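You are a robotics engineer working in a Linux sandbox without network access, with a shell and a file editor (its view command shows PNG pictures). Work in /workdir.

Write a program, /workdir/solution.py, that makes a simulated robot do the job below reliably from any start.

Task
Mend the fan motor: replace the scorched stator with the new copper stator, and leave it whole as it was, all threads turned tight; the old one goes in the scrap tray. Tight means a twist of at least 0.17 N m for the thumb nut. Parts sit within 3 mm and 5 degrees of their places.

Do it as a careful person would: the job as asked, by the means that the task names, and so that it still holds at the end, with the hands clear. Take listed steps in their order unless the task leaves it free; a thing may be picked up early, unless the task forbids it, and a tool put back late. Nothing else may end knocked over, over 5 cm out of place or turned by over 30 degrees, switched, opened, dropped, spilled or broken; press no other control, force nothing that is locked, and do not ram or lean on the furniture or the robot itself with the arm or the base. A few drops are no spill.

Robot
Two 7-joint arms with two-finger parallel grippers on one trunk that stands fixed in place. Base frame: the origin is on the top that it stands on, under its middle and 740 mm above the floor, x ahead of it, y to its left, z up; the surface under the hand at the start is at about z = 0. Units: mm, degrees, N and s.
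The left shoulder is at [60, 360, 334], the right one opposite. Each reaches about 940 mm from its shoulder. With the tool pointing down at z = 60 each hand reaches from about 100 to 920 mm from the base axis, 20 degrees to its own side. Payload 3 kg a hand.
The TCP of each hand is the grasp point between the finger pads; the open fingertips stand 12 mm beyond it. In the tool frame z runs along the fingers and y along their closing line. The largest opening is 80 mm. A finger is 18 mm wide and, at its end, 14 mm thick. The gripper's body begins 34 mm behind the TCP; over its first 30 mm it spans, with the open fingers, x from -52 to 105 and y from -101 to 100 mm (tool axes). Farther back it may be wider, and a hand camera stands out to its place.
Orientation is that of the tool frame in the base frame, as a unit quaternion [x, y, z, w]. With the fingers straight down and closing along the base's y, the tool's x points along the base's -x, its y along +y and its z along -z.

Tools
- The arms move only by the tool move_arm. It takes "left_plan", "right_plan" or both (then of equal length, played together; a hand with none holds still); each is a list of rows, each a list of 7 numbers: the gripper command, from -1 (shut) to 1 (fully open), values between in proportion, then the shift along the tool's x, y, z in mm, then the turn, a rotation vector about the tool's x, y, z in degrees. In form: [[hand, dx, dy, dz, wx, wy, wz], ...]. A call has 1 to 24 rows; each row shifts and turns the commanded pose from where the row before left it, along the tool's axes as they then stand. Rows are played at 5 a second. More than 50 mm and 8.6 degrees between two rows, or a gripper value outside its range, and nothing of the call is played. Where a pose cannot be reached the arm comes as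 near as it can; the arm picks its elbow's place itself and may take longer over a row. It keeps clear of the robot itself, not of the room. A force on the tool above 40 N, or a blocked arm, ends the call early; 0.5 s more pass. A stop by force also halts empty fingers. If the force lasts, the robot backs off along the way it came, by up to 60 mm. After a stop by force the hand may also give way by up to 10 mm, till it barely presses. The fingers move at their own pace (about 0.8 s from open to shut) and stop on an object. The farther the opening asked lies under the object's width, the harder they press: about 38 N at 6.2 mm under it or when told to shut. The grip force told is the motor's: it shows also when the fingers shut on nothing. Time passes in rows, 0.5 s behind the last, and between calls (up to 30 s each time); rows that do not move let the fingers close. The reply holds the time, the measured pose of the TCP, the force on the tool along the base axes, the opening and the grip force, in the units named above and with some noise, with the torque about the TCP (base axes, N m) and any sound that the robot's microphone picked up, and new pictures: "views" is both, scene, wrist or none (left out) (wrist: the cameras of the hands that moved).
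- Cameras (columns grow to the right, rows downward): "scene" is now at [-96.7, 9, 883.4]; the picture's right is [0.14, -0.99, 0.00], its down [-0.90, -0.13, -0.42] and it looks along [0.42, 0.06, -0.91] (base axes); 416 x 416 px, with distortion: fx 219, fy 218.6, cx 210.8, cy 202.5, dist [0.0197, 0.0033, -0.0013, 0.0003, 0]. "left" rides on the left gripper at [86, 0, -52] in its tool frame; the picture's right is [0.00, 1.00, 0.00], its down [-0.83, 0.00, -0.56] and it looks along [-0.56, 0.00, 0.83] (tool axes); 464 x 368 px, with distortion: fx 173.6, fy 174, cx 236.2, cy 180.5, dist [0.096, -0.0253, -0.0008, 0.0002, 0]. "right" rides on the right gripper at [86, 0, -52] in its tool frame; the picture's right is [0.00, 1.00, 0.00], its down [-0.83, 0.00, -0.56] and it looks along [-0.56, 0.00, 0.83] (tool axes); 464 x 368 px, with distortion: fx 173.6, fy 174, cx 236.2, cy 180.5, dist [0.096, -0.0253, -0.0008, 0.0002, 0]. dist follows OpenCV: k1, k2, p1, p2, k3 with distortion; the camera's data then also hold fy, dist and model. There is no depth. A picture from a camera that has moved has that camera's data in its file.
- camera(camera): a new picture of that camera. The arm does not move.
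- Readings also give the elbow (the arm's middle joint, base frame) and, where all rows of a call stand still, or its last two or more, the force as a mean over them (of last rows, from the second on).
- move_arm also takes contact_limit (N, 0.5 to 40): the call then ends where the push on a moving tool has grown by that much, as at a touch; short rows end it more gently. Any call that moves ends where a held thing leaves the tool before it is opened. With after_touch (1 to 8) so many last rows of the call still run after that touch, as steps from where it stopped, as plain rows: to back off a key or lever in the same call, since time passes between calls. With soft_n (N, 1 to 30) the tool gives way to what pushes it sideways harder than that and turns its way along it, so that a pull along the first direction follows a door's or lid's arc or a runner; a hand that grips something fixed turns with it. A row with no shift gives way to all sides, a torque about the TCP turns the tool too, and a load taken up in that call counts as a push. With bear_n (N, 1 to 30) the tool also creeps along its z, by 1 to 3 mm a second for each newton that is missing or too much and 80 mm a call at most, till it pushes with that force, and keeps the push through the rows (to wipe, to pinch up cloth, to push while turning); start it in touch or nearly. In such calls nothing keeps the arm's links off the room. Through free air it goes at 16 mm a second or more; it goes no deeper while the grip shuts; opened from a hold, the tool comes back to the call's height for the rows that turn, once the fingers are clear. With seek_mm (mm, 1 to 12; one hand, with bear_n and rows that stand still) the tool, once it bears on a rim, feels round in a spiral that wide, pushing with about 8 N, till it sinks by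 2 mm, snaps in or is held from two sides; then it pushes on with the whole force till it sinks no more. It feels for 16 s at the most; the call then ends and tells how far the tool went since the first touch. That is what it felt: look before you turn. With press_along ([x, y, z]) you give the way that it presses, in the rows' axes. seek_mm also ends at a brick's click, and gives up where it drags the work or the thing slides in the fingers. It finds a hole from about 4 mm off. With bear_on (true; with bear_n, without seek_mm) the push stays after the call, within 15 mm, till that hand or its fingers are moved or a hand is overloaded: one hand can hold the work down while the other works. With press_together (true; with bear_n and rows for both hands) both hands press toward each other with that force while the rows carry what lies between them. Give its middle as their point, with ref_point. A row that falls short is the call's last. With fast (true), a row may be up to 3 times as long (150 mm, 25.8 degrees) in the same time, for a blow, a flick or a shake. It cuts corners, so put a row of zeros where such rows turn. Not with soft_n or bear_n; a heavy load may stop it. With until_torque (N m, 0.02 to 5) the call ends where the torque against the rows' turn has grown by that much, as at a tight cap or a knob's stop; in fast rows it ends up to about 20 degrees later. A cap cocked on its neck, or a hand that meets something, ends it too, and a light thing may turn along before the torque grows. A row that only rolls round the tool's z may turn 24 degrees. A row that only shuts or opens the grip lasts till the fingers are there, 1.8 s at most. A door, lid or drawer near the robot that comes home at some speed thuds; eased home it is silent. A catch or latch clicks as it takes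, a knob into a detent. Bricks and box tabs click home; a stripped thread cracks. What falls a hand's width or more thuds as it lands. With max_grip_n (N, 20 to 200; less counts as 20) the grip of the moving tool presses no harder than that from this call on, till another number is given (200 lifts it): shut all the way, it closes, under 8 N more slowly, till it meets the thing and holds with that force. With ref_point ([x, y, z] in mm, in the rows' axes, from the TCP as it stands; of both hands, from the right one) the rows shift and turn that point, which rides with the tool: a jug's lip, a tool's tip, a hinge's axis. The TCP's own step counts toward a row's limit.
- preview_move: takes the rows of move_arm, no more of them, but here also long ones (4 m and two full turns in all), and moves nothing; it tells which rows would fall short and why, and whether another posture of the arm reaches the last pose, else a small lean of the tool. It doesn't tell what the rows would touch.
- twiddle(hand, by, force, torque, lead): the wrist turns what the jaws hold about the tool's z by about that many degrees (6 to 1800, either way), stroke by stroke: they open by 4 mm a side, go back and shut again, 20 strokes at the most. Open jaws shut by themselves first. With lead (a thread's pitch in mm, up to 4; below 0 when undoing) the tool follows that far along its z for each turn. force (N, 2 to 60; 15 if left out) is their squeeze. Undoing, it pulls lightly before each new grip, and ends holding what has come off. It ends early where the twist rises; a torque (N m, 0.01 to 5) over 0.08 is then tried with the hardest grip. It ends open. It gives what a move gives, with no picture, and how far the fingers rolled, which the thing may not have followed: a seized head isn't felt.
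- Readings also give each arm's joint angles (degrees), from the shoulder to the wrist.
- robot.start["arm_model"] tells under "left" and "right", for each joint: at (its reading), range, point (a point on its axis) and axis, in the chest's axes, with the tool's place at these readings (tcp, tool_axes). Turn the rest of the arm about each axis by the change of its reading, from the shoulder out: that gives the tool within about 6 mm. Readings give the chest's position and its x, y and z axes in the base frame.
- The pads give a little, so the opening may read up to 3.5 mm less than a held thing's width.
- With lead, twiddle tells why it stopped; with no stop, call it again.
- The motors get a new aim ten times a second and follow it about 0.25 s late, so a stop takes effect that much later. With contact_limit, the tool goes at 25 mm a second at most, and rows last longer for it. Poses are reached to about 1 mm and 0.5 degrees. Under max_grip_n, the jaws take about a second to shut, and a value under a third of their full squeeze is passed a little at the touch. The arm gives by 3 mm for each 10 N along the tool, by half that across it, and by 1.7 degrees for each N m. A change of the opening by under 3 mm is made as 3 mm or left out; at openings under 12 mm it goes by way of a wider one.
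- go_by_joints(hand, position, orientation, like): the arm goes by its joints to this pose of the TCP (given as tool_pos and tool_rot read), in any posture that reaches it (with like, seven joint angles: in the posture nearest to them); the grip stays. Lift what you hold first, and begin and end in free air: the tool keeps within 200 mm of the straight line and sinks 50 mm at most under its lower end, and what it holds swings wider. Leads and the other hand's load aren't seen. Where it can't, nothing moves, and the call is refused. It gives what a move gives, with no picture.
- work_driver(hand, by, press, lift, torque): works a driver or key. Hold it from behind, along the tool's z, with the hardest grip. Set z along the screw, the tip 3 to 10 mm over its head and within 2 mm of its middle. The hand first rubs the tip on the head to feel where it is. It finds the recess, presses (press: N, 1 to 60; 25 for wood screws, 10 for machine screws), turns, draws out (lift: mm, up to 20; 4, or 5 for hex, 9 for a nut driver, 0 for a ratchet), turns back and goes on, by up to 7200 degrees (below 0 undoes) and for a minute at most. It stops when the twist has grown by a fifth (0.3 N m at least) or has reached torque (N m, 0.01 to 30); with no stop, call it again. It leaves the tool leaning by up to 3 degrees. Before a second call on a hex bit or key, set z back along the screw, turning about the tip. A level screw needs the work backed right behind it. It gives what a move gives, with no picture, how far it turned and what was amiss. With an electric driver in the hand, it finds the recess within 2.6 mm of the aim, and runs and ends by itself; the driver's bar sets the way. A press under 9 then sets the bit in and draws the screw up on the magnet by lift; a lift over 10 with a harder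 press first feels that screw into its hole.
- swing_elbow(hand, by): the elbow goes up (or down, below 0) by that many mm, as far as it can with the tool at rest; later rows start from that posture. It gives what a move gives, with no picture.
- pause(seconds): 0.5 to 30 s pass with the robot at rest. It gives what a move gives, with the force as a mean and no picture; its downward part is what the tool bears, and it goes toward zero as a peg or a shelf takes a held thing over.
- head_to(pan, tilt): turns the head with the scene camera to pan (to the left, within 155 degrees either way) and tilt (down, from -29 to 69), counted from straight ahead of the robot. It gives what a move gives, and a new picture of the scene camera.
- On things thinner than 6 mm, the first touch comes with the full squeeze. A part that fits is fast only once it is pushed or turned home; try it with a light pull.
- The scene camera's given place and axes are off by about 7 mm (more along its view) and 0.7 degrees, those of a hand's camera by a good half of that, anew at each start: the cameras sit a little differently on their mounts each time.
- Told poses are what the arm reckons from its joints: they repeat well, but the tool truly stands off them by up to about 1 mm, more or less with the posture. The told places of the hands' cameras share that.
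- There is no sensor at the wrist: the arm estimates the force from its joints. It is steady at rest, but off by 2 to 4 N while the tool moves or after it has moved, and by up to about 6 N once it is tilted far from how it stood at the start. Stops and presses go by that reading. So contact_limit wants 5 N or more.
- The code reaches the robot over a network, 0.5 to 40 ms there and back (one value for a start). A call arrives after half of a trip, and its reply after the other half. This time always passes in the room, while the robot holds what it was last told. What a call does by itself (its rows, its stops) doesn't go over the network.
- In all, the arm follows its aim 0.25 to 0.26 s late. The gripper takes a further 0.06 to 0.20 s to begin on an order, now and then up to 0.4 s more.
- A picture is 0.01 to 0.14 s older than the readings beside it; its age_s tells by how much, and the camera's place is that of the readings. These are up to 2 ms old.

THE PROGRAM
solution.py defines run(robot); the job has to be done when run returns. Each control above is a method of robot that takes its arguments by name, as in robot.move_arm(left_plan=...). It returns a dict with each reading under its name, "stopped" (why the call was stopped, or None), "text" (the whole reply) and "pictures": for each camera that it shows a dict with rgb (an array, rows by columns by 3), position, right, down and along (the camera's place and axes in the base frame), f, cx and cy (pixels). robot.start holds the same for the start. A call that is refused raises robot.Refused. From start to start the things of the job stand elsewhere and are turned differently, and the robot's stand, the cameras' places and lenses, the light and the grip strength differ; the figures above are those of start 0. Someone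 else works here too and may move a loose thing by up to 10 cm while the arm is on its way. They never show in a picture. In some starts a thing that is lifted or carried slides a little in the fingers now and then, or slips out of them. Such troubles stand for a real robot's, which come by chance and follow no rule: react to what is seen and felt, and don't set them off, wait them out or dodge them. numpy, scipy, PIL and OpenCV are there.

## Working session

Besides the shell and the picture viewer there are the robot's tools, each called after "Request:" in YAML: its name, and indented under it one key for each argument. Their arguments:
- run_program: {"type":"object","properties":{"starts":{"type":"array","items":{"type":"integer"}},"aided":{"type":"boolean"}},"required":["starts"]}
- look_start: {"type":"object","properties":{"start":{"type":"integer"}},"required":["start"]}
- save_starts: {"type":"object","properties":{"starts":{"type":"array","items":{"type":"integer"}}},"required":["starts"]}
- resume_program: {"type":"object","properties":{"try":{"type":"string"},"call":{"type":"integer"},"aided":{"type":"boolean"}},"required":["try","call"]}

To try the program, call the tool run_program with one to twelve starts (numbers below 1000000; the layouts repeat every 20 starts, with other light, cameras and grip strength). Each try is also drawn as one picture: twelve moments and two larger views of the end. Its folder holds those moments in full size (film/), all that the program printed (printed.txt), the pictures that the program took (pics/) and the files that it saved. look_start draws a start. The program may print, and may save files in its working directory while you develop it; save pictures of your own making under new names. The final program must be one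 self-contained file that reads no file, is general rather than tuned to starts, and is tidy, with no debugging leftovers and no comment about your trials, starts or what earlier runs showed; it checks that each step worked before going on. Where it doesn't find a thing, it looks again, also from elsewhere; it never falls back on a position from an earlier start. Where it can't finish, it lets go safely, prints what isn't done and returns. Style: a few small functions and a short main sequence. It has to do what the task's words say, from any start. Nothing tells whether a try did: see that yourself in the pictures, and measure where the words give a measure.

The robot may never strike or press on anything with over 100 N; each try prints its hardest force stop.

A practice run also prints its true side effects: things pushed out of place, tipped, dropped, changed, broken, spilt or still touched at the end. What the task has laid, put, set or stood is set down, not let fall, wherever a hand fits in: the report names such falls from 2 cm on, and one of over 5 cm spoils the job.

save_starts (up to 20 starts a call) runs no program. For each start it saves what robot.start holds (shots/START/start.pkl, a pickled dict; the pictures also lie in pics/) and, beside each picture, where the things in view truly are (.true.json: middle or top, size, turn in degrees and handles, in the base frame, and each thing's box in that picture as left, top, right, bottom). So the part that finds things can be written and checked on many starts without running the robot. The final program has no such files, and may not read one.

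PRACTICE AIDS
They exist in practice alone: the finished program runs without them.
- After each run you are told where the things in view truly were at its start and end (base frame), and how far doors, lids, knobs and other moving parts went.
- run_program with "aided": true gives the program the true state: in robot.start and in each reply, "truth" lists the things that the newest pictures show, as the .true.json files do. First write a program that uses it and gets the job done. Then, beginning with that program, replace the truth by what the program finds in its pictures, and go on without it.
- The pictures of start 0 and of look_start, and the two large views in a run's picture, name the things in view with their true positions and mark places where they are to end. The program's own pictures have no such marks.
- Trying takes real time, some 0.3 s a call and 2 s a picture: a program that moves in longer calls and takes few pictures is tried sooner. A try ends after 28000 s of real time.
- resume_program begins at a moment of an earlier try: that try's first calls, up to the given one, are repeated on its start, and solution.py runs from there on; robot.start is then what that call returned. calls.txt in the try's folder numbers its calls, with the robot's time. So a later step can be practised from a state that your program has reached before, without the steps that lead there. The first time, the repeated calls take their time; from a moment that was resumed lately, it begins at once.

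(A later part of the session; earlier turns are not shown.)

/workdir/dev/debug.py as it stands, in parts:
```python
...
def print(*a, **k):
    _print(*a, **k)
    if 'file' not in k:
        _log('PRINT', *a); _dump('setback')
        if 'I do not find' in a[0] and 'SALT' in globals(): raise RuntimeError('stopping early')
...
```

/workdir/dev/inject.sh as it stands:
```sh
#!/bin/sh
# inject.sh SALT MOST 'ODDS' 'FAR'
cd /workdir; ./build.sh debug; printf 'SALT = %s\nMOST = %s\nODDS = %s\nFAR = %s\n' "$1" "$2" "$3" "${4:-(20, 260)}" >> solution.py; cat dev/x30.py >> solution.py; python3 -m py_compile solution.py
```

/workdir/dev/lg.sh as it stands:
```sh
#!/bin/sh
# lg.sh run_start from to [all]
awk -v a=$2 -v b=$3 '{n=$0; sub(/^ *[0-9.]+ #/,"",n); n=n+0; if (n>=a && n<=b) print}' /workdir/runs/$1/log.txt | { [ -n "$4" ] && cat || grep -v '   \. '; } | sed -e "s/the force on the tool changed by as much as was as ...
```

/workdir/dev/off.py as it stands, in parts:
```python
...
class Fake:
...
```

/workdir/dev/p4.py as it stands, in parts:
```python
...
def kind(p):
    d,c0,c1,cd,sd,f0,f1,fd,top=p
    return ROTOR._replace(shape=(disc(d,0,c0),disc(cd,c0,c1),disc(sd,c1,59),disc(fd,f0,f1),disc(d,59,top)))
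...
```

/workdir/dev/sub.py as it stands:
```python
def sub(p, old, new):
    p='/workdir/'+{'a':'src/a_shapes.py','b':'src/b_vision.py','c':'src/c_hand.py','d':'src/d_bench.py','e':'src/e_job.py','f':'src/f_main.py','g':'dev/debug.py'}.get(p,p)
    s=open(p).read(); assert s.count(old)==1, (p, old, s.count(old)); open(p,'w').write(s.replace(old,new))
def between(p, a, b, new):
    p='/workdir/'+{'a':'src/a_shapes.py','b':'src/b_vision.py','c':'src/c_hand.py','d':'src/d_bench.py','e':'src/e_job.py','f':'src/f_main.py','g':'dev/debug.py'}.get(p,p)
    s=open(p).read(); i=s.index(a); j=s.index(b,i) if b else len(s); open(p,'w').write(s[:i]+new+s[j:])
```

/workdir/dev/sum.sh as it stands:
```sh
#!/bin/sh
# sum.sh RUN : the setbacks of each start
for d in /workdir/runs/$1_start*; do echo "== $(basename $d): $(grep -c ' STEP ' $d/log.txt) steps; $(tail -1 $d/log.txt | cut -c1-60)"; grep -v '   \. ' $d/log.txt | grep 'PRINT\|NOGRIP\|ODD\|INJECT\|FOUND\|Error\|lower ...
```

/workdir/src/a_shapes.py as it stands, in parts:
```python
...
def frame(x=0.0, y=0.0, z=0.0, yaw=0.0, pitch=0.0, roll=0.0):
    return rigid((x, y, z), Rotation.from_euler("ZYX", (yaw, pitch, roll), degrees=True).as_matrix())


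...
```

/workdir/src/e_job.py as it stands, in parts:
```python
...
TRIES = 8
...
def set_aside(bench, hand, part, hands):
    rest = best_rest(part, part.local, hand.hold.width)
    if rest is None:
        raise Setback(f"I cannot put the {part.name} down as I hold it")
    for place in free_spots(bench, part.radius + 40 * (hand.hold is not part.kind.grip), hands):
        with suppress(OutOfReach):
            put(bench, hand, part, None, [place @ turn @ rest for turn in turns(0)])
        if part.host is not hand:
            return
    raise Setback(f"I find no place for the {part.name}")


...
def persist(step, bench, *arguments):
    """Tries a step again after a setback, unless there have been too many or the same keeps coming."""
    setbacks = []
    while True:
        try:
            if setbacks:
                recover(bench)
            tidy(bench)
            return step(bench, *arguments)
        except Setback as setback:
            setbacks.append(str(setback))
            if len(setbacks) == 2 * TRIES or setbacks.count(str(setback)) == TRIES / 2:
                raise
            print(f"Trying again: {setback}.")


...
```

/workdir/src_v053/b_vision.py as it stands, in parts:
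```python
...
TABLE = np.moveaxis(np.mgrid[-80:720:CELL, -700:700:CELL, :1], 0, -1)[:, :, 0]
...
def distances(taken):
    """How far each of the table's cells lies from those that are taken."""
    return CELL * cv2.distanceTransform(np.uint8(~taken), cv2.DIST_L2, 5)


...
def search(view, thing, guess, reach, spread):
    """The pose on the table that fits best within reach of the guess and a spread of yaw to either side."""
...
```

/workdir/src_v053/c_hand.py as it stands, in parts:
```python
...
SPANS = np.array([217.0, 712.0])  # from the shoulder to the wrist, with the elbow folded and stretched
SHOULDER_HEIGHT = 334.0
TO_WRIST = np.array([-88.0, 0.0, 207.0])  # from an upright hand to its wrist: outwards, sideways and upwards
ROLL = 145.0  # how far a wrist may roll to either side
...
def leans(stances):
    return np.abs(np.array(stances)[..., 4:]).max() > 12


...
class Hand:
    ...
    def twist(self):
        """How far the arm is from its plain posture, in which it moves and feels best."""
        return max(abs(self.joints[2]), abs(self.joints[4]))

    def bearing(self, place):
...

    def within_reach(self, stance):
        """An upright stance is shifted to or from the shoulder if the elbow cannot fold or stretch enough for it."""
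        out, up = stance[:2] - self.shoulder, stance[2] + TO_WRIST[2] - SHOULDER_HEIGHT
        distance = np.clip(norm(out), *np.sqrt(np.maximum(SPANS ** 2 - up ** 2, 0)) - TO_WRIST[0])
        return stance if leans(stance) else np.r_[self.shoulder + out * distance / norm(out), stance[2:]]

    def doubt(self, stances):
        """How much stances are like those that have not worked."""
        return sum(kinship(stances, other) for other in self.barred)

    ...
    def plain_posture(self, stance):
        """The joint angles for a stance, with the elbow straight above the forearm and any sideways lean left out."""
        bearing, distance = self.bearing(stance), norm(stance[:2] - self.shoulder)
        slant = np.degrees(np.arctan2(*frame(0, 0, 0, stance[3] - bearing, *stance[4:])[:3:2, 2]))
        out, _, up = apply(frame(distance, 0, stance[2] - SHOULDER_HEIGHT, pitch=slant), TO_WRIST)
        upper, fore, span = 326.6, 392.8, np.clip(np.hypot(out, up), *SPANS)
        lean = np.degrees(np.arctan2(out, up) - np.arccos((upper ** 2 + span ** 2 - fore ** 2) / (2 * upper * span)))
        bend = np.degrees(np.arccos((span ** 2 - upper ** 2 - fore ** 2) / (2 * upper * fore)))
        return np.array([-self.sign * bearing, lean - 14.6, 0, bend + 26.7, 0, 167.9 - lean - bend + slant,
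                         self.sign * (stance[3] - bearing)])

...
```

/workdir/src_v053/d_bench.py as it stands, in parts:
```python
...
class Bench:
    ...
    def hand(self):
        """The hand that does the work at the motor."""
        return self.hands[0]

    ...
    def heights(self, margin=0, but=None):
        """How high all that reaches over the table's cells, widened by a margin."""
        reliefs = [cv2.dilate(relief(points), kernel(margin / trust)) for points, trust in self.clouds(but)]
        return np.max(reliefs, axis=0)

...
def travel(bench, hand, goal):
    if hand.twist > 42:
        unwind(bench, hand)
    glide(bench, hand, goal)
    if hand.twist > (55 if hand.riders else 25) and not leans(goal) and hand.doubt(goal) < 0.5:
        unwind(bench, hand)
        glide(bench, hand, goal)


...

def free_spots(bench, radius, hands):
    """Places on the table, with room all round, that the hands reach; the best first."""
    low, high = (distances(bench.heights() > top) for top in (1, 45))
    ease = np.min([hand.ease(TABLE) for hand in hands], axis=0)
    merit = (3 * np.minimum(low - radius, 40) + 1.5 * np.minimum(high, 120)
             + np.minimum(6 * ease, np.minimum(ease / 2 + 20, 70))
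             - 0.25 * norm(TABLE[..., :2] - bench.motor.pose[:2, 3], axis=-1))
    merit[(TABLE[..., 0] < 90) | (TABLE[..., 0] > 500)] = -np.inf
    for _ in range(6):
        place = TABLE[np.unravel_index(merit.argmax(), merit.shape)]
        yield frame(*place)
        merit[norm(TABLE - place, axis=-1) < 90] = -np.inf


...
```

```bash
cd /workdir && python3 - <<'EOF'
import sys; sys.path.insert(0,'dev')
from sub import *
between('c', '    def within_reach(self, stance):', '    def doubt(', '''    def within_reach(self, stance):
        """A stance is shifted to or from the shoulder if the elbow cannot fold or stretch enough for it."""
        out, axis = stance[:3] - np.r_[self.shoulder, SHOULDER_HEIGHT], frame(*stance)[:3, 2]
        shifts = np.outer(np.arange(-400, 400), np.r_[out[:2] / norm(out[:2]), 0])
        spans = np.hypot((out + shifts) @ axis + TO_WRIST[2], norm(np.cross(out + shifts, axis), axis=1) + TO_WRIST[0])
        best = np.argmin(norm(shifts, axis=1) + 1000 * (np.clip(spans, *SPANS) != spans))
        return stance + np.r_[shifts[best], 0, 0, 0]

''')
sub('d', '''    if hand.twist > 42:
''', '''    if hand.twist > 42 or hand.doubt(goal) > 0.9:
''')
sub('d', '''def free_spots(bench, radius, hands):
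    """Places on the table, with room all round, that the hands reach; the best first."""
    low, high = (distances(bench.heights() > top) for top in (1, 45))
    ease = np.min([hand.ease(TABLE) for hand in hands], axis=0)
    merit = (3 * np.minimum(low - radius, 40) +''', '''def free_spots(bench, radius, hands, spare):
    """Places on the table that the hands reach and that have room all round, both with some to spare; best first."""
    low, high = (distances(bench.heights() > top) for top in (1, 45))
    ease = np.min([hand.ease(TABLE) for hand in hands], axis=0) - 1.5 * spare
    merit = (3 * np.minimum(low - radius - spare, 40) +''')
sub('e', 'free_spots(bench, part.radius + 40 * (hand.hold is not part.kind.grip), hands)', 'free_spots(bench, part.radius, hands, 40 * (hand.hold is not part.kind.grip))')
EOF
cat > /tmp/t4.py <<'EOF'
import sys, glob, re; sys.path.insert(0, '/workdir/dev')
from off import *
b = Bench(Fake(0)); H = {h.side[0]: h for h in b.hands}
# every stance that an arm really reached: how far would the mapping shift it?
rows = []
for f in glob.glob('/workdir/runs/05[0-4]_start*/log.txt'):
    for l in open(f):
        m = re.search(r'\. ([lr]) move .*?\[([^\]]*)\] o .* q \[([^\]]*)\]', l)
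        if m:
            st = np.array(eval(m[2])); q = eval(m[3])
            if leans(st) or q[3] < 25 or q[3] > 160: rows.append((norm(H[m[1]].within_reach(st) - st), q[3], max(abs(st[4:])), q[2], q[4], norm(st[:2] - H[m[1]].shoulder)))
r = np.array(rows); print(len(r), (r[:, 0] > 0.5).sum(), (r[:, 0] > 5).sum())
print(r[np.argsort(-r[:, 0])][:25].round())
t = time.time(); [H['r'].within_reach(np.array([300., 0, 100, 0, 0, 0])) for _ in range(100)]; print(time.time() - t)
EOF
python3 /tmp/t4.py
```

```text
2263 68 12
[[  51.  173.   20.   80.   84.  227.]
 [   8.   29.   15.   -7.   -7.  792.]
 [   8.  167.   45.   73. -150.  374.]
 [   8.   28.   18.   -8.    3.  740.]
 [   8.   29.   15.   -7.   -7.  792.]
 [   7.  172.   55.   81. -152.  395.]
 [   7.   33.   14.   -3.   -4.  758.]
 [   7.   24.   21.   13.   -8.  728.]
 [   7.   33.   14.   -3.   -4.  758.]
 [   7.   34.   14.   -3.   -5.  758.]
 [   5.   37.   14.   -3.   -4.  758.]
 [   5.   18.    4.   53.  -47.  790.]
 [   4.   38.   14.   -3.   -4.  757.]
 [   3.   13.    2.   -3.    5.  798.]
 [   3.  173.    0.   22.   17.  303.]
 [   3.   13.    2.   -3.    5.  798.]
 [   2.   41.   14.   -3.   -5.  758.]
 [   2.   41.   14.   -3.   -5.  758.]
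 [   2.  173.    0.    9.   -6.  294.]
 [   2.  173.    0.   12.  -17.  294.]
 [   2.  173.    0.   -1.    2.  295.]
 [   2.  173.    0.  -20.  -15.  302.]
 [   2.  173.    0.    4.    3.  303.]
 [   2.  173.    0.    9.   -6.  293.]
 [   2.  173.    0.  -20.  -15.  302.]]
0.01202392578125
```

```bash
cd /workdir && python3 - <<'EOF'
import sys; sys.path.insert(0,'dev')
from sub import *
sub('c', '''        return max(abs(self.joints[2]), abs(self.joints[4]))
''', '''        return max(abs(self.joints[2]), abs(self.joints[4]), 90 * (self.joints[3] < STRAIGHT))
''')
sub('c', '''SHOULDER_HEIGHT = 334.0
''', '''STRAIGHT = 26.7  # what the elbow reads when it is straight
SHOULDER_HEIGHT = 334.0
''')
sub('c', 'bend + 26.7, 0,', 'bend + STRAIGHT, 0,')
EOF
awk 'length > 120 {print FILENAME": "FNR}' src/*.py; dev/inject.sh 7 2 "{'thumb nut':0.2,'bracket':0.3,'rotor':0.4,'scorched stator':0.25,'new stator':0.4}" '(15, 300)'
```

```text
1857 solution.py
```

Request:
run_program:
  starts: [267,272,273,274,275,276,277,278,279]
  aided: true

```text
start 267: the program ran to its end; ended at 1497 s after 803 calls; force stops 0; side effects: none; picture: runs/055_start267/film.png
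truly, at the start (base frame, mm): motor base middle [188.0, 138.0, 52.0], turned -115.0 degrees; copper stator middle [295.0, -67.0, 20.0], turned -169.0 degrees; bearing bracket middle [188.0, 138.0, 82.0], turned -115.0 degrees; thumb nut middle [168.0, 95.0, 101.0], turned -115.0 degrees; scorched stator middle [188.0, 138.0, 47.0], turned -115.0 degrees; scrap top [152.0, -163.0, 4.0], turned -132.0 degrees; fan motor leaflet middle [570.0, -41.0, 133.0], turned -99.0 degrees; rotor block middle [360.0, 170.0, 10.0], turned -90.0 degrees
truly, at the end (base frame, mm): motor base middle [188.0, 138.0, 52.0], turned -115.0 degrees; copper stator middle [187.0, 138.0, 47.0], turned 155.0 degrees; rotor middle [188.0, 138.0, 71.0], turned -116.0 degrees; bearing bracket middle [188.0, 139.0, 82.0], turned -115.0 degrees; thumb nut middle [209.0, 182.0, 101.0], turned -160.0 degrees; thumb nut middle [167.0, 95.0, 101.0], turned -45.0 degrees; scorched stator middle [152.0, -163.0, 24.0], turned 93.0 degrees; scrap top [152.0, -164.0, 4.0], turned -132.0 degrees
Trying again: the bracket slipped out of the fingers.
Trying again: the scorched stator slipped out of the fingers.

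start 272: the program ran to its end; ended at 1416 s after 757 calls; force stops 0; side effects: none; picture: runs/055_start272/film.png
truly, at the start (base frame, mm): motor base middle [357.0, 27.0, 52.0], turned -81.0 degrees; copper stator middle [137.0, 230.0, 20.0], turned -144.0 degrees; rotor middle [357.0, 27.0, 71.0], turned -81.0 degrees; bearing bracket middle [357.0, 27.0, 82.0], turned -81.0 degrees; scorched stator middle [357.0, 27.0, 47.0], turned -81.0 degrees; scrap top [290.0, -170.0, 4.0], turned -90.0 degrees; fan motor leaflet middle [614.0, 145.0, 133.0], turned -92.0 degrees; rotor block middle [360.0, 270.0, 10.0], turned -90.0 degrees; primary coil middle [340.0, -405.0, 14.0], turned -90.0 degrees; iron yoke middle [430.0, -540.0, 12.0], turned -90.0 degrees; fibre spacer middle [342.0, -498.0, 20.0], turned -90.0 degrees; scrap tray middle [290.0, -170.0, 11.0], turned -90.0 degrees; primary coil middle [250.0, -405.0, 14.0], turned -90.0 degrees; fibre spacer middle [342.0, -582.0, 20.0], turned -90.0 degrees; fibre spacer middle [258.0, -498.0, 20.0], turned -90.0 degrees; spacer board middle [300.0, -540.0, 9.0], turned -90.0 degrees
truly, at the end (base frame, mm): motor base middle [356.0, 25.0, 52.0], turned -82.0 degrees; copper stator middle [356.0, 25.0, 47.0], turned -172.0 degrees; rotor middle [355.0, 25.0, 71.0], turned -146.0 degrees; bearing bracket middle [355.0, 25.0, 82.0], turned -82.0 degrees; thumb nut middle [349.0, 73.0, 101.0], turned 24.0 degrees; thumb nut middle [363.0, -22.0, 101.0], turned 59.0 degrees; scorched stator middle [290.0, -171.0, 24.0], turned -15.0 degrees; scrap top [290.0, -170.0, 4.0], turned -90.0 degrees
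Trying again: the bracket slipped out of the fingers.
Trying again: the rotor slipped out of the fingers.

start 273: the program ran to its end; ended at 1438 s after 785 calls; force stops 0; side effects: none; picture: runs/055_start273/film.png
truly, at the start (base frame, mm): motor base middle [247.0, 114.0, 52.0], turned -148.0 degrees; copper stator middle [142.0, -125.0, 20.0], turned -147.0 degrees; bearing bracket middle [247.0, 114.0, 82.0], turned -148.0 degrees; thumb nut middle [287.0, 140.0, 101.0], turned -148.0 degrees; thumb nut middle [206.0, 89.0, 101.0], turned -148.0 degrees; scorched stator middle [247.0, 114.0, 47.0], turned -148.0 degrees; scrap top [296.0, -106.0, 4.0], turned 174.0 degrees; fan motor leaflet middle [570.0, 83.0, 133.0], turned -78.0 degrees; rotor block middle [360.0, 270.0, 10.0], turned -90.0 degrees; scrap tray middle [296.0, -106.0, 11.0], turned 174.0 degrees
truly, at the end (base frame, mm): motor base middle [247.0, 113.0, 52.0], turned -152.0 degrees; copper stator middle [247.0, 113.0, 47.0], turned 118.0 degrees; rotor middle [247.0, 113.0, 71.0], turned -152.0 degrees; bearing bracket middle [247.0, 113.0, 82.0], turned -152.0 degrees; thumb nut middle [290.0, 135.0, 101.0], turned 117.0 degrees; thumb nut middle [205.0, 90.0, 101.0], turned -141.0 degrees; scorched stator middle [295.0, -107.0, 24.0], turned -141.0 degrees; scrap top [296.0, -106.0, 4.0], turned 174.0 degrees
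Trying again: the thumb nut slipped out of the fingers.
Trying again: the new stator slipped out of the fingers.
Trying again: the thumb nut does not take on its thread.

start 274: the program ran to its end; ended at 1412 s after 769 calls; force stops 0; side effects: none; picture: runs/055_start274/film.png
truly, at the start (base frame, mm): motor base middle [154.0, 110.0, 52.0], turned -64.0 degrees; copper stator middle [295.0, -182.0, 20.0], turned 55.0 degrees; bearing bracket middle [154.0, 110.0, 82.0], turned -64.0 degrees; thumb nut middle [134.0, 153.0, 101.0], turned -64.0 degrees; thumb nut middle [175.0, 67.0, 101.0], turned -64.0 degrees; scorched stator middle [154.0, 110.0, 47.0], turned -64.0 degrees; scrap top [149.0, -122.0, 4.0], turned -115.0 degrees; fan motor leaflet middle [554.0, 96.0, 133.0], turned -89.0 degrees; rotor block middle [360.0, 170.0, 10.0], turned -90.0 degrees
truly, at the end (base frame, mm): motor base middle [154.0, 108.0, 52.0], turned -66.0 degrees; copper stator middle [153.0, 108.0, 47.0], turned 24.0 degrees; rotor middle [153.0, 108.0, 71.0], turned -66.0 degrees; bearing bracket middle [153.0, 108.0, 82.0], turned 113.0 degrees; thumb nut middle [134.0, 152.0, 101.0], turned -39.0 degrees; thumb nut middle [173.0, 65.0, 101.0], turned 155.0 degrees; scorched stator middle [149.0, -122.0, 24.0], turned -71.0 degrees; scrap top [149.0, -122.0, 4.0], turned -115.0 degrees
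Trying again: the bracket slipped out of the fingers.
Trying again: the new stator slipped out of the fingers.

start 275: the program ran to its end; ended at 743 s after 335 calls; force stops 0; side effects: none; picture: runs/055_start275/film.png
truly, at the start (base frame, mm): motor base middle [200.0, 91.0, 52.0], turned -140.0 degrees; copper stator middle [416.0, 62.0, 20.0], turned 101.0 degrees; bearing bracket middle [200.0, 91.0, 82.0], turned -140.0 degrees; scorched stator middle [200.0, 91.0, 47.0], turned -140.0 degrees; scrap top [283.0, -85.0, 4.0], turned 21.0 degrees; fan motor leaflet middle [582.0, 53.0, 133.0], turned -95.0 degrees; rotor block middle [360.0, 170.0, 10.0], turned -90.0 degrees
truly, at the end (base frame, mm): motor base middle [202.0, 91.0, 52.0], turned -140.0 degrees; copper stator middle [416.0, 62.0, 20.0], turned 101.0 degrees; rotor middle [202.0, 91.0, 71.0], turned -140.0 degrees; bearing bracket middle [202.0, 91.0, 83.0], turned -140.0 degrees; thumb nut middle [345.0, 28.0, 7.0], turned -126.0 degrees; thumb nut middle [273.0, -61.0, 11.0], turned -44.0 degrees; scorched stator middle [202.0, 91.0, 47.0], turned -140.0 degrees; scrap top [283.0, -85.0, 4.0], turned 20.0 degrees
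Trying again: the thumb nut slipped out of the fingers.
Trying again: the thumb nut slipped out of the fingers.
Trying again: the thumb nut slipped out of the fingers.
Giving up: the thumb nut slipped out of the fingers. Not done: take a thumb nut off; take the bracket off; stand the rotor in its block; scrap the scorched stator; fit the new stator; fit the rotor; fit the collar; fit the bracket; screw a thumb nut on tight; screw a thumb nut on tight; put the motor back in its place.

start 276: the program ran to its end; ended at 1084 s after 647 calls; force stops 0; side effects: none; picture: runs/055_start276/film.png
truly, at the start (base frame, mm): motor base middle [372.0, 55.0, 52.0], turned -39.0 degrees; copper stator middle [136.0, 179.0, 20.0], turned 169.0 degrees; bearing bracket middle [372.0, 55.0, 82.0], turned -39.0 degrees; thumb nut middle [409.0, 25.0, 101.0], turned -39.0 degrees; scorched stator middle [372.0, 55.0, 47.0], turned -39.0 degrees; scrap top [186.0, 35.0, 4.0], turned 144.0 degrees; fan motor leaflet middle [602.0, 175.0, 133.0], turned -85.0 degrees; rotor block middle [360.0, 270.0, 10.0], turned -90.0 degrees; primary coil middle [340.0, -405.0, 14.0], turned -90.0 degrees
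truly, at the end (base frame, mm): motor base middle [371.0, 55.0, 52.0], turned -40.0 degrees; copper stator middle [371.0, 56.0, 47.0], turned -40.0 degrees; rotor middle [371.0, 55.0, 71.0], turned -40.0 degrees; bearing bracket middle [371.0, 56.0, 82.0], turned -39.0 degrees; thumb nut middle [334.0, 86.0, 101.0], turned -126.0 degrees; thumb nut middle [408.0, 25.0, 101.0], turned -127.0 degrees; scorched stator middle [187.0, 34.0, 24.0], turned -35.0 degrees; scrap top [186.0, 35.0, 4.0], turned 144.0 degrees
Trying again: the new stator slipped out of the fingers.
Trying again: the bracket slipped out of the fingers.

start 277: the program ran to its end; ended at 1145 s after 699 calls; force stops 0; side effects: none; picture: runs/055_start277/film.png
truly, at the start (base frame, mm): motor base middle [317.0, 25.0, 52.0], turned -149.0 degrees; copper stator middle [161.0, -117.0, 20.0], turned -32.0 degrees; bearing bracket middle [317.0, 25.0, 82.0], turned -149.0 degrees; thumb nut middle [358.0, 50.0, 101.0], turned -149.0 degrees; thumb nut middle [276.0, 0.0, 101.0], turned -149.0 degrees; scorched stator middle [317.0, 25.0, 47.0], turned -149.0 degrees; scrap top [290.0, -170.0, 4.0], turned -90.0 degrees; fan motor leaflet middle [588.0, 162.0, 133.0], turned -97.0 degrees; rotor block middle [360.0, 270.0, 10.0], turned -90.0 degrees
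truly, at the end (base frame, mm): motor base middle [316.0, 25.0, 52.0], turned -149.0 degrees; copper stator middle [315.0, 26.0, 47.0], turned -149.0 degrees; rotor middle [316.0, 26.0, 71.0], turned -150.0 degrees; thrust collar middle [316.0, 25.0, 82.0], turned -149.0 degrees; bearing bracket middle [316.0, 26.0, 82.0], turned -149.0 degrees; thumb nut middle [357.0, 50.0, 101.0], turned -130.0 degrees; thumb nut middle [275.0, 1.0, 101.0], turned 132.0 degrees; scorched stator middle [292.0, -170.0, 24.0], turned -15.0 degrees; scrap top [290.0, -170.0, 4.0], turned -90.0 degrees
Trying again: the thumb nut slipped out of the fingers.
Trying again: the thumb nut slipped out of the fingers.

start 278: the program ran to its end; ended at 981 s after 587 calls; force stops 0; side effects: none; picture: runs/055_start278/film.png
truly, at the start (base frame, mm): motor base middle [229.0, 136.0, 52.0], turned -65.0 degrees; copper stator middle [417.0, 77.0, 20.0], turned -39.0 degrees; rotor middle [229.0, 136.0, 71.0], turned -65.0 degrees; bearing bracket middle [229.0, 136.0, 82.0], turned -65.0 degrees; thumb nut middle [209.0, 179.0, 101.0], turned -65.0 degrees; thumb nut middle [249.0, 92.0, 101.0], turned -65.0 degrees; scorched stator middle [229.0, 136.0, 47.0], turned -65.0 degrees; scrap top [290.0, -70.0, 4.0], turned -90.0 degrees; fan motor leaflet middle [603.0, 250.0, 133.0], turned -95.0 degrees; rotor block middle [360.0, 370.0, 10.0], turned -90.0 degrees; scrap tray middle [290.0, -70.0, 11.0], turned -90.0 degrees
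truly, at the end (base frame, mm): motor base middle [229.0, 134.0, 52.0], turned -66.0 degrees; copper stator middle [230.0, 133.0, 47.0], turned 24.0 degrees; rotor middle [229.0, 133.0, 71.0], turned -67.0 degrees; bearing bracket middle [229.0, 133.0, 82.0], turned -66.0 degrees; thumb nut middle [210.0, 177.0, 101.0], turned -179.0 degrees; thumb nut middle [249.0, 90.0, 101.0], turned -170.0 degrees; scorched stator middle [290.0, -71.0, 24.0], turned -60.0 degrees; scrap top [290.0, -70.0, 4.0], turned -90.0 degrees
Trying again: the new stator is not where it was.

start 279: the program ran to its end; ended at 1868 s after 994 calls; force stops 0; side effects: none; picture: runs/055_start279/film.png
truly, at the start (base frame, mm): motor base middle [47.0, 167.0, 52.0], turned -19.0 degrees; copper stator middle [144.0, 1.0, 20.0], turned -136.0 degrees; bearing bracket middle [47.0, 167.0, 82.0], turned -19.0 degrees; thumb nut middle [2.0, 183.0, 101.0], turned -19.0 degrees; scorched stator middle [47.0, 167.0, 47.0], turned -19.0 degrees; scrap top [240.0, -120.0, 4.0], turned -90.0 degrees; fan motor leaflet middle [502.0, 158.0, 133.0], turned -88.0 degrees; rotor block middle [310.0, 320.0, 10.0], turned -90.0 degrees
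truly, at the end (base frame, mm): motor base middle [69.0, 155.0, 52.0], turned -35.0 degrees; copper stator middle [68.0, 155.0, 47.0], turned -125.0 degrees; rotor middle [69.0, 155.0, 71.0], turned -35.0 degrees; bearing bracket middle [69.0, 155.0, 82.0], turned -35.0 degrees; thumb nut middle [30.0, 182.0, 101.0], turned -11.0 degrees; thumb nut middle [108.0, 127.0, 101.0], turned 164.0 degrees; scorched stator middle [241.0, -120.0, 24.0], turned 0.0 degrees; scrap top [240.0, -120.0, 4.0], turned -90.0 degrees
Trying again: the thumb nut slipped out of the fingers.
Trying again: the thumb nut slipped out of the fingers.
Trying again: the bracket slipped out of the fingers.
Trying again: the bracket slipped out of the fingers.
Trying again: the thumb nut does not take on its thread.
```

```bash
cd /workdir && N=20 W=130 dev/sum.sh 055 | awk '/== 055_start275/,/== 055_start276/' ; n=$(grep -m1 -o '#[0-9]* ODD' runs/055_start275/log.txt | tr -dc 0-9); W=170 dev/lg.sh 055_start275 $((n-3)) $((n+8)) all | cut -c8- | sed 's/ q \[[^]]*\]//'; for s in 273 279; do n=$(grep -m1 -o '#[0-9]* PRINT.*not take' runs/055_start$s/log.txt | grep -o '^#[0-9]*' | tr -dc 0-9); echo == $s $n; W=200 dev/lg.sh 055_start$s $((n-30)) $((n+30)) | grep 'lower\|inhand\|FOUND\|spot motor' | cut -c8-150; done
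```

```text
== 055_start275: 2 steps;  743.4 #335 END cpu 192
 309.7 #181 ! the thumb nut slipped out of the fingers.
 457 #229 FOUND thumb nut None [222 106 10] tilt 90 fit 0.64 err [-0.1 -1.4 -0.9] yaw 0 tilt 90
 511.4 #241 ODD thumb nut 23 [93 -126 17 -230 10 -0] o 21.2 rest 51
 518.6 #249 ! the thumb nut slipped out of the fingers.
 575.7 #272 FOUND thumb nut None [174 118 5] tilt 0 fit 0.90 err [-0.7 -1.9 -2.3] yaw 0 tilt 0
 624.1 #290 ! the thumb nut slipped out of the fingers.
 679.7 #311 FOUND thumb nut None [134 132 5] tilt 0 fit 0.92 err [-0.5 -1.6 -2.4] yaw 0 tilt 0
 728.4 #327 INJECT thumb nut
 734.2 #332 PRINT Giving up: the thumb nut slipped out of the fingers. 
== 055_start276: 12 steps; 1084.1 #647 END cpu 108
#238 l move 3 cl [90.7 -121.5 40.9 130.0 10.1 -0.4] o 36.8 F [-1.0 -1.0 0.9] Tz 0.17 
#239 l move 9 cl [93.4 -125.3 15.5 130.1 10.0 0.0] o 36.8 F [0.3 -0.4 1.5] Tz 0.19 
#240 l move 1 [93.4 -125.4 15.7 130.1 10.0 0.0] o 36.8 F [0.2 -0.3 1.6] Tz 0.18 
#241 l move 1 grip [93.4 -125.5 17.0 130.1 10.1 -0.0] o 21.2 F [-1.1 -0.7 1.9] Tz 0.14 
#241 ODD thumb nut 23 [93.0 -126.0 17.0 -230.0 10.0 -0.0] o 21.2 rest 51
#242 l move 1 pic [93.4 -125.5 17.0 130.1 10.1 -0.0] o 21.2 F [-1.2 -0.8 2.3] Tz 0.14 
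#242 inhand thumb nut fit 0.63 seen [-17.9 0.4 -9.8 0.1 80.5 0.2] kept [-17.8 0. -10.2 0. 80. 0. ] err [ 0.4 -0.9 -0.9] yaw 0.0 tilt 90
#243 l move 2 [93.5 -125.0 26.0 130.1 10.0 0.0] o 21.2 F [0.5 -0.4 -2.1] Tz 0.0 
#244 l move 1 [92.9 -125.2 29.2 130.1 10.0 0.0] o 21.2 F [0.2 0.5 -2.4] Tz -0.06 
#246 l move 1 [93.4 -125.4 39.3 130.1 10.0 0.0] o 21.2 F [0.1 -0.7 -1.3] Tz -0.07 
#247 l move 16 [152.0 -83.5 41.7 130.1 3.2 0.1] o 0.0 F [-1.4 -0.2 -0.9] Tz -0.06 ['stopped in row 6: the held thing left the tool
#248 l move 1 [152.3 -83.4 41.6 130.1 3.2 0.1] o 39.2 F [-1.0 -0.2 -0.2] Tz -0.07 
#249 l move 3 [151.9 -83.8 76.5 130.1 3.2 0.1] o 39.2 F [0.4 -2.1 -0.5] Tz -0.06 
#249 PRINT Trying again: the thumb nut slipped out of the fingers.
== 273 647
#620 inhand thumb nut fit 0.89 seen [ 0.5 -0.2 -15.5 0. -0.4 -0. ] kept [ 0.4 0. -15.5 0. 0. 0. ] err [-1.6 -0.2 0.2] yaw 0.0 tilt 0
#623 inhand thumb nut fit 0.88 seen [ 0.3 -0.2 -15.6 -0. 0.4 -0. ] kept [ 0.4 0. -15.5 0. 0. 0. ] err [-1.6 -0.4 -0.1] yaw 0.0 tilt 0
#623 inhand thumb nut fit 0.89 seen [ 0.4 -0.2 -15.6 0. 0.1 -0. ] kept [ 0.4 0. -15.5 0. 0. 0. ] err [-1.6 -0.4 -0.1] yaw 0.0 tilt 0
#628 spot motor True [0.75] [ 246.4 112.9 -0.8 -151.4] err [-2.6 -0.1 -0.8] yaw -0.4 tilt 0
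#629 inhand thumb nut fit 0.73 seen [ -0. -0.2 -17.7 -0. 1.5 -0. ] kept [ 0.4 0. -15.5 0. 0. 0. ] err [0.2 1.9 3.4] yaw 0.0 tilt 0
#629 inhand thumb nut fit 0.75 seen [ 7.4 -0.1 -22. 0. -2.7 -0. ] kept [ 0.4 0. -15.5 0. 0. 0. ] err [0.2 1.9 3.4] yaw 0.0 tilt 0
#632 lower True [-0.1 0.9 7.1 -0.1 -0.1 -0.1]
#635 inhand thumb nut fit 0.78 seen [ -0.2 -0.2 -19.2 -0. 0.6 -0. ] kept [ 0. 0. -16. 0. 0. 0.] err [-2.3 -0.2 3.4] yaw 0.0 tilt 1
#638 inhand thumb nut fit 0.76 seen [ 0.1 -0.3 -19.3 0. -0.1 -0. ] kept [ 0. 0. -16. 0. 0. 0.] err [-2.5 0.6 2.6] yaw 0.0 tilt 1
#638 inhand thumb nut fit 0.81 seen [ 0.6 -0.2 -19.5 -0. 3.4 -0. ] kept [ 0. 0. -16. 0. 0. 0.] err [-2.5 0.6 2.6] yaw 0.0 tilt 1
#641 inhand thumb nut fit 0.85 seen [ -0.1 0.3 -18.1 0. 0.4 0. ] kept [ 0. 0. -16. 0. 0. 0.] err [ 0.2 -1.6 2.6] yaw 0.0 tilt 1
#641 inhand thumb nut fit 0.76 seen [ -5.2 0. -15.1 0. 3. 0. ] kept [ 0. 0. -16. 0. 0. 0.] err [ 0.2 -1.6 2.6] yaw 0.0 tilt 1
#644 lower True [ 0.1 -0.2 3. 0.2 -0.2 0.1]
#654 spot motor True [0.78] [ 246.4 113.4 -0.5 -151.5] err [-2.6 0.4 -0.5] yaw -0.5 tilt 0
#670 FOUND thumb nut None [-35.0 146.0 6.0] tilt 0 fit 0.92 err [-1.5 0.5 -1.6] yaw 0.0 tilt 0
== 279 759
#733 inhand thumb nut fit 0.90 seen [ 0.9 0.1 -15. 0. -1. -0. ] kept [ 0.7 0. -14.9 0. 0. 0. ] err [ 1.3 -1.2 0.4] yaw 0.0 tilt 0
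#736 inhand thumb nut fit 0.90 seen [ 0.9 -0.1 -15.2 0. -0.9 -0. ] kept [ 0.7 0. -14.9 0. 0. 0. ] err [ 1.2 -1.2 -0. ] yaw 0.0 tilt 0
#736 inhand thumb nut fit 0.90 seen [ 0.9 -0.1 -15.2 0. -1. -0. ] kept [ 0.7 0. -14.9 0. 0. 0. ] err [ 1.2 -1.2 -0. ] yaw 0.0 tilt 0
#740 spot motor True [0.7] [153.4 145.8 -0.1 -26.8] err [-0.6 -0.2 -0.1] yaw -0.8 tilt 0
#741 inhand thumb nut fit 0.80 seen [ -0.2 -0.1 -14.6 -0. 3.1 -0. ] kept [ 0.7 0. -14.9 0. 0. 0. ] err [ 1.5 -0.7 0.4] yaw 0.0 tilt 0
#741 inhand thumb nut fit 0.76 seen [ 6.3 -0.1 -18.2 -0. 0.9 0. ] kept [ 0.7 0. -14.9 0. 0. 0. ] err [ 1.5 -0.7 0.4] yaw 0.0 tilt 0
#744 lower True [ 0.7 0.2 2.6 -0.1 0.1 -0. ]
#747 inhand thumb nut fit 0.73 seen [ -1. -0.3 -14.4 -0. 4.2 -0. ] kept [ 0. 0. -16. 0. 0. 0.] err [-1.4 -1.6 -1.2] yaw 0.0 tilt 1
#750 inhand thumb nut fit 0.68 seen [ 0.1 -0.2 -14.3 0. -0.4 -0. ] kept [ 0. 0. -16. 0. 0. 0.] err [-2.2 -1.2 -0.7] yaw 0.0 tilt 1
#750 inhand thumb nut fit 0.72 seen [ 0.7 -0.3 -14.5 -0. 2.9 -0. ] kept [ 0. 0. -16. 0. 0. 0.] err [-2.2 -1.2 -0.7] yaw 0.0 tilt 1
#753 inhand thumb nut fit 0.85 seen [ 0.1 -0.3 -14.6 0. -0.4 -0. ] kept [ 0. 0. -16. 0. 0. 0.] err [-1.6 -0.6 -1.4] yaw 0.0 tilt 1
#753 inhand thumb nut fit 0.87 seen [ 3.6 -0.4 -16.5 0. -1.9 -0. ] kept [ 0. 0. -16. 0. 0. 0.] err [-1.6 -0.6 -1.4] yaw 0.0 tilt 1
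#756 lower True [ 0.7 0.3 -0.9 -0.1 0.1 -0.1]
#775 FOUND thumb nut None [177.0 -47.0 6.0] tilt 0 fit 0.93 err [ 0.5 -0.7 -1.2] yaw 0.0 tilt 0
#779 spot motor True [0.65] [153.2 145.6 -0.4 -27.1] err [-0.8 -0.4 -0.4] yaw -1.1 tilt 0
#782 spot motor True [0.65] [152.8 145.5 -0.6 -27. ] err [-1.2 -0.5 -0.6] yaw -1.0 tilt 0
#789 spot motor True [0.67] [264.6 156.7 -0.7 -22.2] err [-0.4 -0.3 -0.7] yaw -0.2 tilt 0
```

```bash
cd /workdir && for r in "171 179" "281 288"; do W=190 dev/lg.sh 055_start275 $r all | cut -c8- | sed 's/ q \[[^]]*\]//; s/ Tz [-0-9.]*//' | cut -c1-150; echo; done
```

```text
#171 r move 10 {'until_torque': 0.22} [164.4 60.2 117.9 -131.4 0.0 0.0] o 22.8 F [-0.1 -1.0 -0.1] 
#172 r move 1 [164.3 60.2 117.7 -121.4 0.0 0.0] o 22.8 F [-0.6 -1.8 -1.6] 
#173 r move 4 cl [165.1 60.9 122.8 -121.4 0.0 0.0] o 22.8 F [-1.7 -1.2 -1.6] 
#174 r move 1 pic [165.0 60.8 122.6 -121.4 0.0 0.0] o 22.8 F [-1.6 -1.2 -1.5] 
#174 inhand thumb nut fit 0.76 seen [ 0.1 0. -16.4 0. -0.3 -0. ] kept [ 0. 0. -16. 0. 0. 0.] err [-1. -0.2 0.6] yaw 0.0 tilt 0
#175 r move 2 [164.6 60.4 132.4 -121.6 0.0 0.0] o 22.8 F [-1.4 -1.6 -1.6] 
#176 r move 1 [164.7 60.4 132.4 -121.6 0.0 0.0] o 22.8 F [-1.4 -1.6 -1.7] 
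#177 r move 1 pic [164.7 60.4 132.4 -121.6 0.0 0.0] o 22.8 F [-1.4 -1.7 -1.6] 
#177 inhand thumb nut fit 0.83 seen [ 0.1 0. -16.3 0. -0.3 -0. ] kept [ 0. 0. -16. 0. 0. 0.] err [-0.3 0.4 0.4] yaw 0.0 tilt 0
#177 inhand thumb nut fit 0.83 seen [ 0.1 0. -16.3 0. -0.3 -0. ] kept [ 0. 0. -16. 0. 0. 0.] err [-0.3 0.4 0.4] yaw 0.0 tilt 0
#179 r move 20 [218.1 26.8 118.1 -146.3 -0.1 -0.4] o 0.0 F [-1.7 -0.2 0.4] ['stopped in row 5: the held thing left the tool

#281 l move 1 grip [145.7 -111.9 15.3 -70.7 -0.0 -0.4] o 23.2 F [0.7 -0.4 -0.2] 
#282 l move 1 pic [145.7 -111.9 15.3 -70.7 -0.0 -0.4] o 23.2 F [0.6 -0.4 -0.2] 
#282 inhand thumb nut fit 0.92 seen [ -0.4 -0.4 -15.4 -0. 1.2 -0. ] kept [ -0. 0. -15.8 0. 0. 0. ] err [ 0.6 -0.9 -0.5] yaw 0.0 tilt 0
#283 l move 2 [145.8 -111.8 25.1 -70.7 -0.0 -0.4] o 23.2 F [0.9 -0.9 -1.6] 
#284 l move 1 [145.8 -111.9 27.0 -70.7 -0.0 -0.4] o 23.2 F [1.1 -1.4 -1.2] 
#285 l move 1 pic [145.8 -112.0 27.0 -70.7 -0.0 -0.4] o 23.2 F [1.1 -1.3 -1.2] 
#285 inhand thumb nut fit 0.89 seen [ -0.4 -0.4 -15.5 -0. 1.4 -0. ] kept [ -0. 0. -15.8 0. 0. 0. ] err [-0.3 -1. -0.8] yaw 0.0 tilt 0
#285 inhand thumb nut fit 0.89 seen [ -0.4 -0.4 -15.5 -0. 1.4 -0. ] kept [ -0. 0. -15.8 0. 0. 0. ] err [-0.3 -1. -0.8] yaw 0.0 tilt 0
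#287 l move 1 [145.8 -111.5 37.0 -70.7 -0.1 -0.3] o 23.2 F [0.8 -0.6 -1.4] 
#288 l move 19 [208.6 -88.3 48.5 -40.0 -0.1 -0.1] o 0.0 F [0.1 -2.6 0.5] ['stopped in row 5: the held thing left the tool
```

```bash
cd /workdir && python3 - <<'EOF'
import sys; sys.path.insert(0,'dev')
from sub import *
sub('e', 'if len(setbacks) == 2 * TRIES or setbacks.count(str(setback)) == TRIES / 2:', 'if len(setbacks) == 3 * TRIES or setbacks.count(str(setback)) == TRIES:')
EOF
rm -rf src_v056; cp -r src src_v056; dev/inject.sh 11 3 "{'thumb nut':0.2,'bracket':0.4,'rotor':0.45,'scorched stator':0.3,'new stator':0.45}" '(15, 260)'
```

```text
1857 solution.py
```

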